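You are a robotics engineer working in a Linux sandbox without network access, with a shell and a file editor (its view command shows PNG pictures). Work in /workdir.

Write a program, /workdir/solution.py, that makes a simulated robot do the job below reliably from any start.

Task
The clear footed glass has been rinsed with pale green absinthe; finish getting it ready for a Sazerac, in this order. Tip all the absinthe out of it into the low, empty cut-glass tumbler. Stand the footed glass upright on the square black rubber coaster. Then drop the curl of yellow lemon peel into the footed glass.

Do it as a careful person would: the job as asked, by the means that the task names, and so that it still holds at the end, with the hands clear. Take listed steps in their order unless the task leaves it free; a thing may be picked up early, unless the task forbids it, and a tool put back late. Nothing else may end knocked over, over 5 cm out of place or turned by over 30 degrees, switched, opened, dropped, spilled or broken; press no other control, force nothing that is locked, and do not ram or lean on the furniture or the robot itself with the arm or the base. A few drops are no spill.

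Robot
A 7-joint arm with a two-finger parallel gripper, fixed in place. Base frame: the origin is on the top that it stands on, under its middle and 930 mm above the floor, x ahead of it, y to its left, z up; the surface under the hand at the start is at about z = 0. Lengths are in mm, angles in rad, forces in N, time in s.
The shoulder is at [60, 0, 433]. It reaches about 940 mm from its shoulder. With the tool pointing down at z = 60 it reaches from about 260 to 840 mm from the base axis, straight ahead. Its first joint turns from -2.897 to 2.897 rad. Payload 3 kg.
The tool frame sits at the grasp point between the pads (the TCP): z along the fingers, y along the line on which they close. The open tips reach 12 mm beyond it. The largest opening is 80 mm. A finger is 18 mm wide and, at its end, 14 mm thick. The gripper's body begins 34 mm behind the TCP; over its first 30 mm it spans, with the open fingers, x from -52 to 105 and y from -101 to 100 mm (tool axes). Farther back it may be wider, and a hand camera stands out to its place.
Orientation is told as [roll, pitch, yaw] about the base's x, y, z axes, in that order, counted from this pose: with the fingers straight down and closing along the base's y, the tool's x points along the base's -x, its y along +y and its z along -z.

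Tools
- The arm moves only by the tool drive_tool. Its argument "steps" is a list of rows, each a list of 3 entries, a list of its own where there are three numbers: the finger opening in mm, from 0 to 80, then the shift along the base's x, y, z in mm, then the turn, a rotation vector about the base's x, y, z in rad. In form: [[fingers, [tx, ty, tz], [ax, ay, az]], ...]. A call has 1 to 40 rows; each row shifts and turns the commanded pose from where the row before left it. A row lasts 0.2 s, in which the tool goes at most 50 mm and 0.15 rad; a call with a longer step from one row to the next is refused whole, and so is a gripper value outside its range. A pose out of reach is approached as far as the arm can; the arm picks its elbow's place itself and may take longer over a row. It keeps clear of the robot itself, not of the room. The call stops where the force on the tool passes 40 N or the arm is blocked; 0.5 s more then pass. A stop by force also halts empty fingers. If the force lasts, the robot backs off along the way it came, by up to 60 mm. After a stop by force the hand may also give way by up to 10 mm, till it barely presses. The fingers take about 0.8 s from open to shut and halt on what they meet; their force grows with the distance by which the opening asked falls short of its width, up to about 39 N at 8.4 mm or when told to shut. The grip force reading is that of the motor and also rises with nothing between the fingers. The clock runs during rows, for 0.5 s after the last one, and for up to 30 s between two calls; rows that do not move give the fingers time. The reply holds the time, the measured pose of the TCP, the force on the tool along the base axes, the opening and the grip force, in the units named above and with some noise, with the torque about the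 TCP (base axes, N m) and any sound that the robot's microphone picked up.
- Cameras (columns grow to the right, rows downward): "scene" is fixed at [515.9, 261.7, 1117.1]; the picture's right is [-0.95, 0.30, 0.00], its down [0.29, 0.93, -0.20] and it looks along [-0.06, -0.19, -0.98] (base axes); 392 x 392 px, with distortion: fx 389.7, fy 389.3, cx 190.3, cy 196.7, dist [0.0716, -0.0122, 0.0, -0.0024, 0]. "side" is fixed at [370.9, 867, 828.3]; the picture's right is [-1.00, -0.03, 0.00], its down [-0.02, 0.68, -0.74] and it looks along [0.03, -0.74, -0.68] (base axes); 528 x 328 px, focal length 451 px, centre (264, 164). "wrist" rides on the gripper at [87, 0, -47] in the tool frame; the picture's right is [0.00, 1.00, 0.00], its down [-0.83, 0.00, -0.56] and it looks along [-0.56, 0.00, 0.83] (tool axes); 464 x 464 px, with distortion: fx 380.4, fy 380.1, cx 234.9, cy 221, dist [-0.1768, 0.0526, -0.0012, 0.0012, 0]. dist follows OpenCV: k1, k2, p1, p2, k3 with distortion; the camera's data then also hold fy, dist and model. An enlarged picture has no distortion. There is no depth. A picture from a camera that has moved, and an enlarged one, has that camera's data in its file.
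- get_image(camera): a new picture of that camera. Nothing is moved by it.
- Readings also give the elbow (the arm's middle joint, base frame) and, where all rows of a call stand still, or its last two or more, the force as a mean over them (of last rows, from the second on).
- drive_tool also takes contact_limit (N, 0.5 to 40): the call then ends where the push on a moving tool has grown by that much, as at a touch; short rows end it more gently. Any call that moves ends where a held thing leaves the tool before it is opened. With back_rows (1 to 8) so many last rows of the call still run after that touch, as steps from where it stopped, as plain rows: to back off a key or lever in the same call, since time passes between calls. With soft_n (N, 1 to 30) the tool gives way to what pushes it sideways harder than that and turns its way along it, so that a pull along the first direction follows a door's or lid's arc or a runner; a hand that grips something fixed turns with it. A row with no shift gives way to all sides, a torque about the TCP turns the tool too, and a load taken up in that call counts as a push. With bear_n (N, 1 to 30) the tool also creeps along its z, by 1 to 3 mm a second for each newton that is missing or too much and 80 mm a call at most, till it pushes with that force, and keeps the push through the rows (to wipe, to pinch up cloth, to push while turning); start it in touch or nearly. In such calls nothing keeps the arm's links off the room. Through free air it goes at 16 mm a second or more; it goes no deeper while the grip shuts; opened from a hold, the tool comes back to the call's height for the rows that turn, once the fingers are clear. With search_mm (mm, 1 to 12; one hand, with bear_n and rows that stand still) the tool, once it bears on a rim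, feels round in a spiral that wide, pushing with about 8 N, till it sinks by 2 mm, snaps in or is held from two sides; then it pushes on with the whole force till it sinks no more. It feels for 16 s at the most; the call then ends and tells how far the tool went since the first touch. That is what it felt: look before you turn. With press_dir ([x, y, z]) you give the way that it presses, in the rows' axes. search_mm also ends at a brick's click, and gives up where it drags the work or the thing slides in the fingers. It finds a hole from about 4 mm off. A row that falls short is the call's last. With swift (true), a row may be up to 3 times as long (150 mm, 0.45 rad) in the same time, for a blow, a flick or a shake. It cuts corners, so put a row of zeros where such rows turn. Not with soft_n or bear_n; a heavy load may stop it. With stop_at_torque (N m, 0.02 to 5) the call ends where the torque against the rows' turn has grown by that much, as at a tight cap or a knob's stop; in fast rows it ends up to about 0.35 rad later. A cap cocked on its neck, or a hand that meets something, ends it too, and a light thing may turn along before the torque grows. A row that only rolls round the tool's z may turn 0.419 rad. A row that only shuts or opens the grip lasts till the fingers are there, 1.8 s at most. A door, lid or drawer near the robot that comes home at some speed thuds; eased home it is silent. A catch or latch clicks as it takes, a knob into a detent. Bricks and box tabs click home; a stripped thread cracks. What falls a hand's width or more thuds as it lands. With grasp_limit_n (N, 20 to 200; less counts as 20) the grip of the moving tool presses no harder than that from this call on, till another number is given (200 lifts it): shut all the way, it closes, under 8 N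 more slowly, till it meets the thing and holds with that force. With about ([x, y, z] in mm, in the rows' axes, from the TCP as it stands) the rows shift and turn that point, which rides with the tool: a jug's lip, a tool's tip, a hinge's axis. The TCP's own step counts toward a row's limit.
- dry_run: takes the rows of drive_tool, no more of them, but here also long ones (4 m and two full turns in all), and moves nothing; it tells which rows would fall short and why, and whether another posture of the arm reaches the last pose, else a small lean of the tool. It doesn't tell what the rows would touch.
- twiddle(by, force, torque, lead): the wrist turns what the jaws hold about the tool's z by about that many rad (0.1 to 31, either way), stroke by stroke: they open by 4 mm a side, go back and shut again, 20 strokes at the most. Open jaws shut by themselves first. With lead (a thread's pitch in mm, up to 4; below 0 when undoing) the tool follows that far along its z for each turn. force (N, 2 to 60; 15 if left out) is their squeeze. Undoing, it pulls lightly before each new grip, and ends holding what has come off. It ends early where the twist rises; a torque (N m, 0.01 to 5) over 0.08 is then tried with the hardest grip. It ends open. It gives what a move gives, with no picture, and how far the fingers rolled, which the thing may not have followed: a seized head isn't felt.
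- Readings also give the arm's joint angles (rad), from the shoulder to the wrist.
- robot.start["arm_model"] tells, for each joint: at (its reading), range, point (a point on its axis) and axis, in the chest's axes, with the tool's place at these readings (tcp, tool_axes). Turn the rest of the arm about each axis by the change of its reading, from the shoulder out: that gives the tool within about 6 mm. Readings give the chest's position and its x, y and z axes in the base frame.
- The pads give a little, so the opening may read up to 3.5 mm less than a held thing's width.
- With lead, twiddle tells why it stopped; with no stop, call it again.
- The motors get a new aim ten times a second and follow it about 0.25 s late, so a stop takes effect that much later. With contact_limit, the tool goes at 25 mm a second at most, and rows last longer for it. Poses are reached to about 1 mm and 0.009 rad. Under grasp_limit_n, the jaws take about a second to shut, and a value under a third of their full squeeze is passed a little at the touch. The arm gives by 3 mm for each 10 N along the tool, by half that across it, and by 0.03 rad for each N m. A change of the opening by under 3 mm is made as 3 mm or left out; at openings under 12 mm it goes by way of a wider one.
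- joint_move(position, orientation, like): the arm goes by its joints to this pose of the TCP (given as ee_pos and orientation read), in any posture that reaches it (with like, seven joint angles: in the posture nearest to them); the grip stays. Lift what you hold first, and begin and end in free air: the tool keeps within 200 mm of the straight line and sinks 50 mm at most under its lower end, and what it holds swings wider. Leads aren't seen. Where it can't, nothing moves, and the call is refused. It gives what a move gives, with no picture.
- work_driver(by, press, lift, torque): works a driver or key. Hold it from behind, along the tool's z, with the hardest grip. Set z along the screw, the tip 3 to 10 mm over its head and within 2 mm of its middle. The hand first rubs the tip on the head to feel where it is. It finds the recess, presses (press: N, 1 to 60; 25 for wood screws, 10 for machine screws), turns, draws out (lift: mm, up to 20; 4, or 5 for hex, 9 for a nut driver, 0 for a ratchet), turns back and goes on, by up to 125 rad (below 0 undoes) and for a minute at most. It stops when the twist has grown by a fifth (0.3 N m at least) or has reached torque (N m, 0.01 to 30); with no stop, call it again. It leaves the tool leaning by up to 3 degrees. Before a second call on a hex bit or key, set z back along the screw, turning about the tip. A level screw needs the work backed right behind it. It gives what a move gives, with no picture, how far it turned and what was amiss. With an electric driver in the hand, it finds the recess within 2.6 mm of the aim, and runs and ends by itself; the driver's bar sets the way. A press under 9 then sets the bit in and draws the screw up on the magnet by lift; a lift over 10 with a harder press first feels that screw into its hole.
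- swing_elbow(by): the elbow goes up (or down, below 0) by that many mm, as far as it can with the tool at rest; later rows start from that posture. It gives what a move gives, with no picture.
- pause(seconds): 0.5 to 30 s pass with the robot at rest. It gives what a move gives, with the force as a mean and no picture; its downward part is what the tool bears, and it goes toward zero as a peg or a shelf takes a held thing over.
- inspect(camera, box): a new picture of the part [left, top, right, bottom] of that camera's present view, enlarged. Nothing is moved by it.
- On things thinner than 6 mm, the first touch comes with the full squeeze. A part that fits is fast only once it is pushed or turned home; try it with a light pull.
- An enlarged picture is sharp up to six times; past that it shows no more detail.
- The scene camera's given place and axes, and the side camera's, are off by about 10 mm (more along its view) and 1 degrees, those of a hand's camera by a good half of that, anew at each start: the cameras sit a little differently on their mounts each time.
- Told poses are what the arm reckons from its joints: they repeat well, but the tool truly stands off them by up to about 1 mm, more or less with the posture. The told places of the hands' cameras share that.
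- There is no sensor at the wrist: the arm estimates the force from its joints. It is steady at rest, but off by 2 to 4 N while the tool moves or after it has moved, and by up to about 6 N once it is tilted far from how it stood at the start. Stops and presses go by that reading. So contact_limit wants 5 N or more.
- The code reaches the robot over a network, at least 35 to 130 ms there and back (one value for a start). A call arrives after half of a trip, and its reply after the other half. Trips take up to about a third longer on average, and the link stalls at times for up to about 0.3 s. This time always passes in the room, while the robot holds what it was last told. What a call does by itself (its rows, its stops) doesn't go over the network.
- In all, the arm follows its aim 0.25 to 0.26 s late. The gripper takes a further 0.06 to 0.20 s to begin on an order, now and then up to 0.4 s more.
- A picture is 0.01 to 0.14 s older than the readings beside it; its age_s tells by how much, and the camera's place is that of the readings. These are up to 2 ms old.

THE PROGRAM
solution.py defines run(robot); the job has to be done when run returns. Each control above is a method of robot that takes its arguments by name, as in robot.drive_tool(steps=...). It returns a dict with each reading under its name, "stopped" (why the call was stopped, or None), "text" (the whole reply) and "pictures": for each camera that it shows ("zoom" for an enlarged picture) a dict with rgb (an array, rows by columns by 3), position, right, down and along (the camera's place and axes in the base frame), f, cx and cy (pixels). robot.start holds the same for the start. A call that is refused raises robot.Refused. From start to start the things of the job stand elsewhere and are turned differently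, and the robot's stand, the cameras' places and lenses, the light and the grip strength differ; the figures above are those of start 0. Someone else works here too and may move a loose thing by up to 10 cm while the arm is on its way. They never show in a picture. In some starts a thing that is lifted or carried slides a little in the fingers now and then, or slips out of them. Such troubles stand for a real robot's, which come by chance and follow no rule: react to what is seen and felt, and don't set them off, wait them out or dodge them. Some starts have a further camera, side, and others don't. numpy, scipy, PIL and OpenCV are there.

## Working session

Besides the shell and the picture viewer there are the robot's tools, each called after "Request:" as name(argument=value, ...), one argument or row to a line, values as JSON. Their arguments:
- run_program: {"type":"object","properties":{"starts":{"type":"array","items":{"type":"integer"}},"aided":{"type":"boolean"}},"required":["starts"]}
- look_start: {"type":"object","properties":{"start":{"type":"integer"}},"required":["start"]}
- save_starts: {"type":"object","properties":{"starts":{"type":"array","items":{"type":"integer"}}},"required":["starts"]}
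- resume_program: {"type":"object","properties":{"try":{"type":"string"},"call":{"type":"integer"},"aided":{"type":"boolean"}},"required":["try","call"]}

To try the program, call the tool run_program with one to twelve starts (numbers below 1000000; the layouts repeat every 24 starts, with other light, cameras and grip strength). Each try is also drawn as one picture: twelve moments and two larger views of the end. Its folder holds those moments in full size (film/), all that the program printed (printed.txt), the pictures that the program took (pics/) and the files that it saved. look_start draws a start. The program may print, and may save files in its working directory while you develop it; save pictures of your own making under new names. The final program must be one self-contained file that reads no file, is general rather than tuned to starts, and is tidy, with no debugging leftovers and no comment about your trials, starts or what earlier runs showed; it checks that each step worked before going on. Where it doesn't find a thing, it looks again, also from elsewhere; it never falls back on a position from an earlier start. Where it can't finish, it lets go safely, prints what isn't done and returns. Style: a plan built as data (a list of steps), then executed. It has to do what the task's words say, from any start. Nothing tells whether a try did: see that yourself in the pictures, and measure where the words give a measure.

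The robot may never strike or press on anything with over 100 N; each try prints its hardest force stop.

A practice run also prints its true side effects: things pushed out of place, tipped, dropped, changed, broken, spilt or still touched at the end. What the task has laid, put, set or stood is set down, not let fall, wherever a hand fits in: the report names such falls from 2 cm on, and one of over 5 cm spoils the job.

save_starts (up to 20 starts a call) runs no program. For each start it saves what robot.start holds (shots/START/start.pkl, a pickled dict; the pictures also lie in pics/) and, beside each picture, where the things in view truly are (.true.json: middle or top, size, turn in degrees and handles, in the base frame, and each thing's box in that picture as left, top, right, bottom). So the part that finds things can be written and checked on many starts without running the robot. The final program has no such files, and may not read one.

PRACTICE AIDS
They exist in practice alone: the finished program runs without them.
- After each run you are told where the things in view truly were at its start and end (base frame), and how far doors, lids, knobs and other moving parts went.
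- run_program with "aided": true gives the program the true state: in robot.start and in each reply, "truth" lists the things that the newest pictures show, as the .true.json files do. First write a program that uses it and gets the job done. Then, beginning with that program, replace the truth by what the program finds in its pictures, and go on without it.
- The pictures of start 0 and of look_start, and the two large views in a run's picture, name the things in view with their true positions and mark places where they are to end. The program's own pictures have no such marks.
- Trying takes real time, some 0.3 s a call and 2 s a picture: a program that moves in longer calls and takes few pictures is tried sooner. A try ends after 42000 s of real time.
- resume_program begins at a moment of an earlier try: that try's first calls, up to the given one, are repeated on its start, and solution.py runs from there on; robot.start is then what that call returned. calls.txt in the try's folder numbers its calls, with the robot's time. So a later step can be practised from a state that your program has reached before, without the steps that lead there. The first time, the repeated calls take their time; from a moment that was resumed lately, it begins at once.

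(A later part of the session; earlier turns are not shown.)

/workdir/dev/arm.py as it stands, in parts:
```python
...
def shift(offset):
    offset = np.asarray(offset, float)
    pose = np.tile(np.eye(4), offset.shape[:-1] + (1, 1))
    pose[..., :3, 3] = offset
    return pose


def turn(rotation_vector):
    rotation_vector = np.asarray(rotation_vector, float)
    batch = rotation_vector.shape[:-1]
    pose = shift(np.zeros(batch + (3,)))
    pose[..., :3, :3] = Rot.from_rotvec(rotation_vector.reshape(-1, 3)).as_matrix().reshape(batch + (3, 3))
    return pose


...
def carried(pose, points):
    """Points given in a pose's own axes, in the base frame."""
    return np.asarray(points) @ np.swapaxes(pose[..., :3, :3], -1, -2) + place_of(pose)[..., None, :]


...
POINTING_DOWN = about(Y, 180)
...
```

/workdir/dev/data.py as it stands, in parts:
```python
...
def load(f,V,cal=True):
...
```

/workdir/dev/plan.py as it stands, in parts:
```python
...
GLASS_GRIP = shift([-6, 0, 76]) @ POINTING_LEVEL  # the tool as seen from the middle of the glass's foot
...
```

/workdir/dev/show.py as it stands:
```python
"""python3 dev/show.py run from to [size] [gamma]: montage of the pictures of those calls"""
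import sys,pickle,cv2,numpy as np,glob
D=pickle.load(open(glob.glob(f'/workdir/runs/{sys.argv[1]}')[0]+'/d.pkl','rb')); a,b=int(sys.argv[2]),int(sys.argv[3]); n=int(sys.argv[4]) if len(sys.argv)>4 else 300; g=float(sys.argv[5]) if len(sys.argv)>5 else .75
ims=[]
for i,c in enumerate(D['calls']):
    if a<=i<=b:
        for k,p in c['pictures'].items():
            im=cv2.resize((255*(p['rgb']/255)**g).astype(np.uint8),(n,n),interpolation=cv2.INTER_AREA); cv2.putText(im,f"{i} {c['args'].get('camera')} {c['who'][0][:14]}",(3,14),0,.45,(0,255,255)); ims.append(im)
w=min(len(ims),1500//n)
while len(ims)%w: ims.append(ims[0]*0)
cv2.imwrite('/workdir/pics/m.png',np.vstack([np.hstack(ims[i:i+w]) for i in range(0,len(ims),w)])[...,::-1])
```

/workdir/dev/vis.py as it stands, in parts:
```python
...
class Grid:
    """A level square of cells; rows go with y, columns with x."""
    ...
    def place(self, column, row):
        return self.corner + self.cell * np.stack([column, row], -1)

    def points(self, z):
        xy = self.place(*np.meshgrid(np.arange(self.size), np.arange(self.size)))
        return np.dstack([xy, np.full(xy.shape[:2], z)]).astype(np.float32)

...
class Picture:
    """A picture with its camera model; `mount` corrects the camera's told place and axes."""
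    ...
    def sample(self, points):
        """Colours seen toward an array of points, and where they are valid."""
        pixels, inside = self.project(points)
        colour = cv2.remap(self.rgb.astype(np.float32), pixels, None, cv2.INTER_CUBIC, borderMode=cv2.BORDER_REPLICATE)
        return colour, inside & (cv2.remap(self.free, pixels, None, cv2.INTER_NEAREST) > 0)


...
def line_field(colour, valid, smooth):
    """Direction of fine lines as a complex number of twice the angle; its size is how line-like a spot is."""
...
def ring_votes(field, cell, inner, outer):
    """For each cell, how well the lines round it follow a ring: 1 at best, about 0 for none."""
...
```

```bash
cd /workdir; for s in 0 4 6; do echo == $s; grep -E 'RIM|take_glass|set_glass|tip_glass|carry' runs/011_start$s/log.txt | grep -v joint_move | sed -E 's/drive_tool //; s/stopped in row.*: the force.*asked.*  G/STOP G/' | awk '{printf "%s\n",substr($0,1,140)}' | head -32; done
```

```text
== 0
46 take_glass 44.3 [185.0, 299.0, 356.0] 80.2 0.0 [2.4, -0.1, 0.4]  
51 take_glass 55.2 [383.0, 88.0, 76.0] 80.2 0.0 [1.2, 1.1, 0.3]  
RIM [ 0.98  0.79  0.76 -0.  ] 0.8
53 take_glass 58.6 [342.0, 128.0, 76.0] 80.2 0.1 [1.6, -1.0, 0.7]  
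54 take_glass 60.0 [342.0, 127.0, 76.0] 69.2 27.1 [0.6, -0.5, 2.3]   G=[339, 130, 58, 0]
RIM [-1.49  1.26 -0.36 -3.41] 0.82
56 take_glass 64.3 [342.0, 128.0, 250.0] 69.9 29.6 [0.7, -0.5, -3.7]   G=[340, 133, 231, 5]
RIM [-1.55  1.49 -2.05 -1.74] 0.85
58 carry_to_tumbler 70.7 [813.0, 74.0, 254.0] 69.2 27.1 [-1.1, 0.3, -2.6]   G=[815, 77, 236, 2]
RIM [-1.18  0.85  0.42 -1.11] 0.76
60 tip_glass 73.7 [810.0, 77.0, 166.0] 69.2 27.0 [0.3, 1.3, -1.5]   G=[815, 77, 148, 13]
RIM [-1.12  0.5  -0.3  -0.47] 0.8
62 tip_glass 77.5 [796.0, 96.0, 135.0] 69.2 26.7 [0.7, 0.5, -1.4]   G=[807, 88, 123, 47]
RIM [-2.45 -0.51  0.58 -1.97] 0.8
64 tip_glass 84.2 [760.0, 143.0, 161.0] 68.8 26.1 [0.0, -0.1, -1.5]   G=[773, 131, 168, 116]
65 pause tip_glass 87.8 [760.0, 142.0, 161.0] 68.8 26.6 [0.6, 0.3, -1.3]  
67 tip_glass 95.6 [813.0, 74.0, 253.0] 68.8 26.4 [1.4, 2.0, -3.0]   G=[816, 77, 236, 2]
RIM [-0.78  0.41  0.11 -2.7 ] 0.7
69 carry_to_coaster 102.9 [379.0, 306.0, 252.0] 68.8 25.8 [2.3, 1.5, -2.0]   G=[378, 310, 234, 2]
RIM [-1.79  0.16 -0.12 -2.66] 0.72
72 set_glass_down 110.2 [379.0, 306.0, 105.0] 68.8 26.0 [1.0, 0.0, -1.1]   G=[379, 310, 87, 2]
RIM [-1.26  0.46  0.41 -3.32] 0.67
74 set_glass_down 114.0 [379.0, 306.0, 81.0] 68.8 25.9 [1.1, -0.5, 0.7] STOP G=[379, 310, 63, 2]
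75 set_glass_down 115.0 [379.0, 306.0, 81.0] 79.8 0.5 [1.0, 0.3, 0.0]   G=[385, 310, 63, 1]
76 set_glass_down 118.1 [397.0, 253.0, 80.0] 79.8 0.0 [1.0, 2.0, 0.2]  
78 set_glass_down 120.0 [396.0, 254.0, 190.0] 79.8 0.1 [1.8, 0.5, -1.9]  
  File "/workdir/dev/job.py", line 159, in carry_to_coaster
== 4
45 take_glass 44.5 [-94.0, 295.0, 358.0] 80.0 0.1 [0.7, 0.2, -0.3]  
58 take_glass 63.0 [127.0, 565.0, 385.0] 80.0 0.1 [2.0, 2.1, 0.0]  
70 take_glass 79.2 [80.0, 569.0, 386.0] 80.0 0.0 [-0.7, 1.4, 0.3]  
82 take_glass 95.2 [128.0, 565.0, 386.0] 80.0 0.0 [1.3, 0.6, 1.2]  
88 take_glass 106.8 [74.0, 692.0, 77.0] 80.0 0.2 [2.0, 1.9, 1.1]  
RIM [0.25 0.03 1.05 0.  ] 0.78
90 take_glass 110.2 [113.0, 732.0, 75.0] 80.0 0.1 [0.8, 1.3, 1.1]  
91 take_glass 111.7 [113.0, 732.0, 76.0] 69.0 30.9 [0.8, 1.1, 1.5]  
RIM [-0.04 -0.48  0.45 -0.36] 0.61
93 take_glass 115.8 [112.0, 733.0, 251.0] 68.3 28.4 [0.3, -0.4, -1.3]   G=[115, 736, 236, 1]
RIM [-1.34 -1.22  3.56 -2.78] 0.64
95 carry_to_tumbler 123.7 [-164.0, 281.0, 248.0] 68.3 28.9 [2.6, 1.0, -2.6]   G=[-163, 278, 233, 2]
RIM [-1.08 -1.53  3.5  -2.81] 0.64
97 tip_glass 126.6 [-162.0, 280.0, 161.0] 68.3 28.8 [-0.3, 0.8, -2.5]   G=[-163, 277, 146, 13]
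RIM [-0.93 -1.55  3.07 -0.5 ] 0.64
99 tip_glass 130.4 [-143.0, 280.0, 130.0] 68.3 28.6 [0.0, 1.3, -3.4]   G=[-152, 278, 119, 46]
RIM [-1.   -1.49  3.43  0.22] 0.6
101 tip_glass 136.9 [-86.0, 279.0, 161.0] 67.0 25.3 [-1.6, -0.6, -3.6]   G=[-95, 276, 162, 111]
102 pause tip_glass 140.5 [-86.0, 279.0, 161.0] 67.0 25.0 [-1.7, -0.7, -3.5]  
104 tip_glass 148.2 [-165.0, 281.0, 248.0] 67.0 24.9 [-1.0, -0.2, -3.3]   G=[-162, 278, 238, 4]
RIM [ 6.79 -1.17  9.36 -1.12] 0.41
106 carry_to_coaster 156.8 [58.0, 551.0, 242.0] 67.0 25.4 [-1.9, 4.0, -1.4]   G=[54, 553, 232, 5]
RIM [ 5.79  0.28 10.3   1.22] 0.45
109 set_glass_down 163.9 [58.0, 551.0, 94.0] 66.6 30.6 [-0.7, 2.3, -1.6]   G=[55, 554, 86, 2]
RIM [16.47 -2.48 16.54 18.83] 0.59
111 set_glass_down 167.7 [58.0, 551.0, 71.0] 66.6 30.4 [-2.0, 1.3, 1.3] STOP G=[55, 554, 63, 2]
112 set_glass_down 168.7 [57.0, 551.0, 71.0] 79.5 0.1 [-2.5, 1.1, 1.1]   G=[60, 558, 63, 2]
113 set_glass_down 171.7 [92.0, 509.0, 71.0] 79.5 0.1 [-2.9, 1.7, 2.3]   G=[58, 556, 62, 0]
115 set_glass_down 173.5 [91.0, 508.0, 180.0] 79.5 0.1 [-0.3, 1.6, 0.9]  
  File "/workdir/dev/job.py", line 159, in carry_to_coaster
== 6
45 take_glass 40.9 [553.0, 79.0, 368.0] 80.0 0.2 [3.4, -1.2, -1.0]  
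50 take_glass 50.5 [323.0, -62.0, 75.0] 80.0 0.0 [4.1, -3.6, 4.1]  
RIM [ 0.22 -0.07  1.66  0.  ] 0.9
52 take_glass 54.0 [289.0, -107.0, 76.0] 80.0 0.2 [3.5, -3.5, 2.3]  
53 take_glass 55.5 [289.0, -106.0, 76.0] 67.7 29.1 [4.9, -3.9, -0.3]  
RIM [ 0.64 -0.22  0.45 -1.16] 0.76
55 take_glass 59.6 [289.0, -106.0, 250.0] 67.7 29.1 [2.2, -3.5, -3.5]   G=[286, -110, 233, 0]
RIM [ 0.49 -0.5   0.75 -0.58] 0.78
57 carry_to_tumbler 63.5 [424.0, -208.0, 250.0] 67.7 29.1 [1.7, -2.2, -1.1]   G=[425, -213, 233, 1]
RIM [ 0.58  0.24 -0.04 -0.24] 0.74
59 tip_glass 66.5 [427.0, -208.0, 164.0] 67.7 29.0 [1.5, -3.5, 0.2]   G=[425, -212, 146, 12]
RIM [ 0.72 -0.48 -0.29 -0.85] 0.71
61 tip_glass 70.2 [448.0, -208.0, 131.0] 67.7 29.0 [0.2, -2.7, -1.0]   G=[436, -213, 117, 46]
RIM [ 0.33 -0.24  0.22 -0.95] 0.73
63 tip_glass 76.7 [504.0, -207.0, 161.0] 67.7 28.6 [0.4, -3.9, -1.3]   G=[488, -211, 165, 115]
64 pause tip_glass 80.2 [505.0, -207.0, 160.0] 67.7 29.2 [0.3, -2.9, -1.9]  
66 tip_glass 87.9 [424.0, -208.0, 251.0] 67.5 28.5 [0.9, -3.1, -3.0]   G=[425, -212, 233, 1]
RIM [ 0.7  -0.73 -0.33 -1.46] 0.68
68 carry_to_coaster 91.6 [554.0, -39.0, 251.0] 67.5 29.0 [1.1, 0.6, -3.6]   G=[558, -39, 233, 2]
RIM [ 0.59 -0.04 -0.36  0.44] 0.59
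71 set_glass_down 98.5 [555.0, -39.0, 104.0] 67.5 28.9 [2.0, 2.2, -1.3]   G=[559, -40, 86, 2]
RIM [ 1.04 -0.49 -0.38 -0.99] 0.61
73 set_glass_down 102.4 [554.0, -39.0, 81.0] 67.5 28.8 [0.6, 2.1, -2.1] STOP G=[559, -40, 63, 1]
74 set_glass_down 103.4 [554.0, -39.0, 81.0] 79.5 0.1 [-0.2, 1.9, -1.4]  
75 set_glass_down 106.3 [500.0, -33.0, 81.0] 79.5 0.0 [3.0, 2.0, -2.6]  
77 set_glass_down 108.2 [499.0, -32.0, 190.0] 79.5 0.2 [1.1, 1.9, -2.7]  
```

```bash
cd /workdir; cat > dev/grips.py <<'E'
"""python3 dev/grips.py runglob: true glass pose in the tool frame at each in-hand moment, moves of things, RIM fits"""
import sys; sys.path.insert(0,'/workdir/dev')
from plan import *; import pickle,glob,re
for f in sorted(glob.glob('/workdir/runs/'+sys.argv[1]),key=lambda f:int(f.split('start')[1])):
    D=pickle.load(open(f+'/d.pkl','rb')); out=[]; was=None; held=False; pl={}
    for i,c in enumerate(D['calls']):
        T={t['name']:t for t in c.get('truth',[])}
        for k in('cut-glass tumbler','rubber coaster','mixing glass','footed glass','lemon peel'):
            if k in T:
                p=np.array(T[k]['centre'])
                if k in pl and np.linalg.norm(p-pl[k])>8 and np.linalg.norm(p-np.array(c.get('ee_pos',p+500)))>40 and abs(p[2]-pl[k][2])<5: out.append(f"\n   MOVED {k} at {i} {c['who']} {pl[k]}->{p} tcp {c.get('ee_pos')}\n")
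                pl[k]=p
        if c['name'] not in('drive_tool','pause') or 'footed glass' not in T: continue
        tool=shift(c['ee_pos'])@turn(Rot.from_euler('xyz',c['orientation']).as_rotvec())@POINTING_DOWN; G=T['footed glass']
        g=tool@np.linalg.inv(GLASS_GRIP); d=carried(np.linalg.inv(g),[G['centre']])[0]-[0,0,58]
        if np.linalg.norm(d)<30: out.append(f"{c['who'][0][:3]}({d[0]:.0f},{d[1]:.0f},{d[2]:.0f},t{G['tilt']-np.degrees(np.arccos(min(g[2,2],1))):.0f},w{c['grip_width']:.1f})")
    print(f.split('start')[1],*out)
E
python3 dev/grips.py '011*'; python3 dev/show.py 011_start4 89 114 300
```

```text
0 tak(-1,-2,0,t-0,w80.2) tak(-2,-0,0,t-0,w69.2) tak(-1,-2,-2,t5,w69.9) car(-2,-0,1,t-0,w69.2) tip(-2,-1,0,t0,w69.2) tip(-2,-1,1,t0,w69.2) tip(-2,-0,-0,t0,w68.8) tip(-2,0,0,t0,w68.8) tip(-2,-1,1,t-0,w68.8) car(-1,-1,1,t-1,w68.8) set(-2,-1,1,t-0,w68.8) set(-2,-1,-0,t-1,w68.8) set(-4,-6,-0,t-2,w79.8)
1
3 tak(-2,0,1,t-0,w80.1) tak(-3,-1,0,t-0,w68.4) tak(-3,0,1,t-0,w68.4) car(-3,-0,1,t0,w68.4) tip(-3,-0,0,t-0,w68.4) tip(-3,-0,1,t-0,w68.4) tip(-3,1,1,t-0,w68.4) tip(-3,0,1,t-0,w68.4) tip(-3,-0,0,t0,w68.4) car(-3,0,0,t-0,w68.4) set(-3,1,0,t0,w68.4) set(-3,0,0,t-1,w68.4) set(0,1,-2,t-5,w80.1)
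4 tak(-1,-0,1,t-0,w80.0) tak(-1,-0,1,t-0,w69.0) tak(-2,1,3,t1,w68.3) car(-2,0,3,t-1,w68.3) tip(-2,0,3,t-1,w68.3) tip(-2,1,4,t-1,w68.3) tip(-1,1,10,t-5,w67.0) tip(-1,1,9,t-5,w67.0) tip(-1,2,9,t1,w67.0) car(-2,2,8,t4,w67.0) set(-2,0,10,t1,w66.6) set(-2,0,10,t1,w66.6) set(-2,-6,10,t1,w79.5)
5 tak(-1,1,0,t-0,w79.9) tak(-1,0,1,t-0,w68.4) tak(-1,0,0,t-0,w68.4) car(-1,-0,1,t0,w68.4) tip(-1,1,1,t-0,w68.4) tip(-0,-0,0,t-0,w68.4) tip(-1,-0,1,t-1,w68.4) tip(-1,-1,1,t-1,w68.4) tip(-1,-0,1,t0,w68.4) car(-1,0,1,t0,w68.4) set(-1,-0,1,t0,w68.4) set(-1,0,1,t-1,w68.4) set(-0,1,0,t-1,w79.9)
6 tak(-1,1,0,t-0,w80.0) tak(-1,0,0,t-0,w67.7) tak(-1,-0,0,t-0,w67.7) car(-1,-0,1,t0,w67.7) tip(-1,0,-0,t-0,w67.7) tip(-1,-0,-0,t0,w67.7) tip(-1,1,1,t-0,w67.7) tip(-1,1,1,t-0,w67.7) tip(-2,-0,0,t0,w67.5) car(-2,0,-0,t0,w67.5) set(-1,-0,0,t0,w67.5) set(-1,-0,0,t0,w67.5) set(-2,1,-1,t-1,w79.5)
7 tak(-1,0,0,t-0,w80.0) tak(-2,0,0,t-0,w68.9) tak(-2,-0,1,t-0,w68.9) car(-2,-1,0,t-1,w68.9) tip(-2,-0,0,t-0,w68.9) tip(-2,-0,-0,t0,w68.9) tip(-1,0,0,t-0,w68.7) tip(-2,-0,0,t0,w68.7) tip(-2,-0,1,t-1,w68.7) car(-2,-0,0,t1,w68.7) set(-2,-0,0,t1,w68.7) set(-3,0,0,t-1,w68.7) set(-2,-0,0,t-1,w79.8)
8 tak(-3,-2,0,t-0,w79.9) tak(-3,-0,0,t-0,w68.5) tak(-2,-0,0,t1,w68.5) car(-2,-0,1,t-1,w68.5) tip(-2,-1,1,t-0,w68.5) tip(-2,-1,2,t-0,w68.5) tip(-2,-0,2,t-1,w68.5) tip(-2,-0,2,t-1,w68.5) tip(-2,-1,1,t-1,w68.5)
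```

View /workdir/pics/m.png

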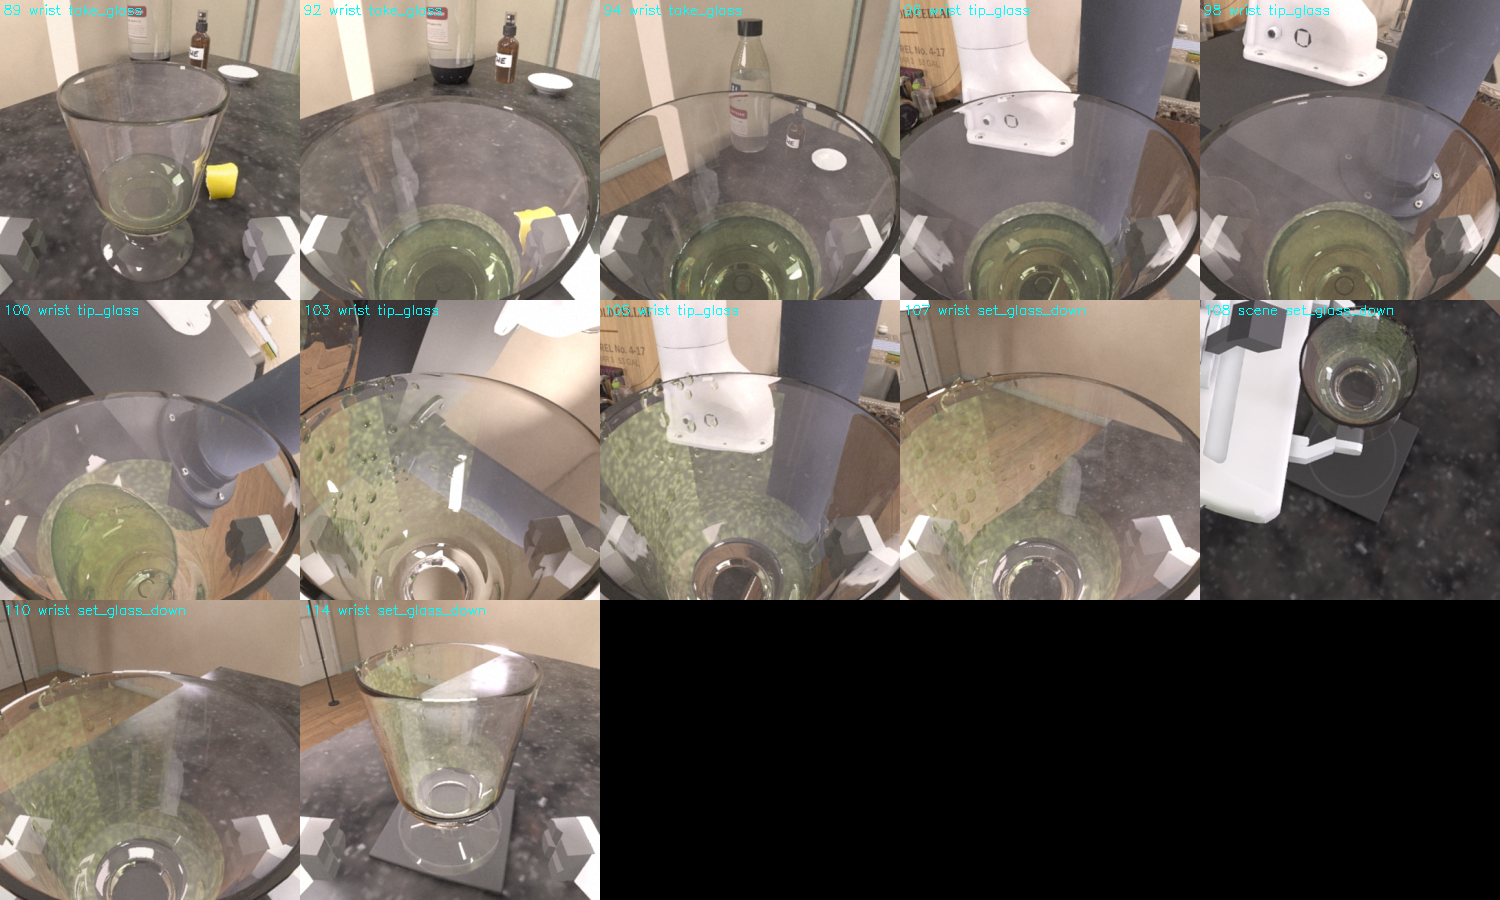

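```bash
cd /workdir
cat > /tmp/k1.py <<'E'
import sys; sys.path.insert(0,'/workdir/dev')
from plan import *; import pickle,glob
np.set_printoptions(precision=1,suppress=True,linewidth=170); ims=[]
for f in sorted(glob.glob('/workdir/runs/01[01]*')):
    D=pickle.load(open(f+'/d.pkl','rb')); res=[]
    print(f[-8:],D['calls'][0]['pictures']['wrist']['f'],end=' ')
    for i,c in enumerate(D['calls']):
        if not c['pictures'] or i==0: continue
        T={t['name']:t for t in c['truth']}; G=np.array(T['footed glass']['centre']); C=np.array(T['rubber coaster']['centre'])
        p=Picture(list(c['pictures'].values())[0],D['mounts'][c['args']['camera']])
        if c['who'][0] not in('set_glass_down','take_glass') or 'check_grip' in c['who'] and G[2]>64: continue
        on=c['who'][0]=='set_glass_down'; ref=C if on else G
        if not on and p.told_place[2]>200 or 'check_grip' in c['who']: continue
        g=Grid(ref,75,.8); col,val=p.sample(g.points(4)); v=ring_votes(line_field(col,val,2),.8,35.5,37.5); r,k=np.unravel_index(v.argmax(),v.shape)
        print('|',c['args']['camera'][0],int(p.told_place[2]),'on' if on else 'off',round(float(v.max()),2),(g.place(k,r)-ref[:2]).round().astype(int),end=' ')
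        if on and len(ims)<32: ims.append(np.clip(255*(np.maximum(col,0)/255)**.7,0,255).astype(np.uint8))
    print()
while len(ims)%8: ims.append(ims[0]*0)
cv2.imwrite('/workdir/pics/m.png',np.vstack([np.hstack(ims[i:i+8]) for i in range(0,len(ims),8)])[...,::-1])
E
python3 /tmp/k1.py
cat > /tmp/k2.py <<'E'
import sys; sys.path.insert(0,'/workdir/dev')
from plan import *; import pickle,glob
D=pickle.load(open('/workdir/runs/011_start8/d.pkl','rb')); H=D['heights']; co,ce=D['grid']
im=cv2.applyColorMap((np.sqrt(H/300)*255).astype(np.uint8),cv2.COLORMAP_JET); im=cv2.resize(im,None,fx=3,fy=3,interpolation=cv2.INTER_NEAREST)
for p,r in(((0,0),50),((291,-17),44),((318,167),38),((615,6),43),((520,-158),20),((553,-108),5)): cv2.circle(im,tuple(((p-co)/2).astype(int)),r//2,(255,255,255),1)
cv2.imwrite('/workdir/pics/h.png',im)
E
python3 /tmp/k2.py; grep ROUTE runs/011_start8/log.txt
```

```text
_start14 380.4 | w 161 off 0.44 [  4 -38] | w 162 off 0.45 [  1 -31] | w 336 on 0.1 [-34  63] | s 1039 on 0.69 [ 14 -23] | w 192 on 0.23 [-9 15] | s 1039 on 0.68 [14 -8] | w 165 on 0.47 [-23  34] | w 276 on 0.35 [-22  37] | s 1039 on 0.68 [ 12 -10] | w 439 on 0.54 [ 2 15] | w 440 on 0.55 [ 2 15] 
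1_start0 380.4 | w 163 off 0.42 [-34  25] | s 1117 on 0.71 [-30   6] | w 169 on 0.5 [-2 37] | w 439 on 0.57 [13 13] | w 439 on 0.58 [13 13] 
1_start1 380.4 
1_start3 380.4 | w 161 off 0.44 [35 -6] | s 1034 on 0.65 [-25  18] | w 161 on 0.45 [-45  30] | w 439 on 0.46 [-8 19] | w 439 on 0.48 [-8 20] 
1_start4 380.4 | w 162 off 0.4 [34 32] | s 1058 on 0.56 [-46 -38] | w 158 on 0.46 [-21  31] | w 440 on 0.49 [19  1] | w 440 on 0.5 [19  1] 
1_start5 380.4 | w 163 off 0.44 [ 15 -39] | s 1076 on 0.43 [ 55 -10] | w 163 on 0.49 [-11 -48] | w 440 on 0.47 [ 14 -10] | w 440 on 0.48 [ 14 -10] 
1_start6 380.4 | w 160 off 0.47 [-21 -30] | s 1009 on 0.36 [-34  30] | w 168 on 0.47 [38 -6] | w 440 on 0.49 [ 9 12] | w 440 on 0.51 [ 9 13] 
1_start7 380.4 | w 162 off 0.45 [-40  17] | s 1035 on 0.5 [  5 -53] | w 165 on 0.49 [-9 45] | w 440 on 0.42 [ 3 18] | w 440 on 0.44 [ 1 20] 
1_start8 380.4 | w 161 off 0.37 [40 18] 
ROUTE (array([ 1.57,  0.67, -0.42,  2.42, -2.39,  1.32,  0.12]), array([-20.]), np.float64(31.41771672801313))
ROUTE (array([ 1.46,  0.57, -0.48,  2.28, -2.52,  1.15,  0.01]), array([-120.,   -1.]), np.float64(16.879654390099457))
```

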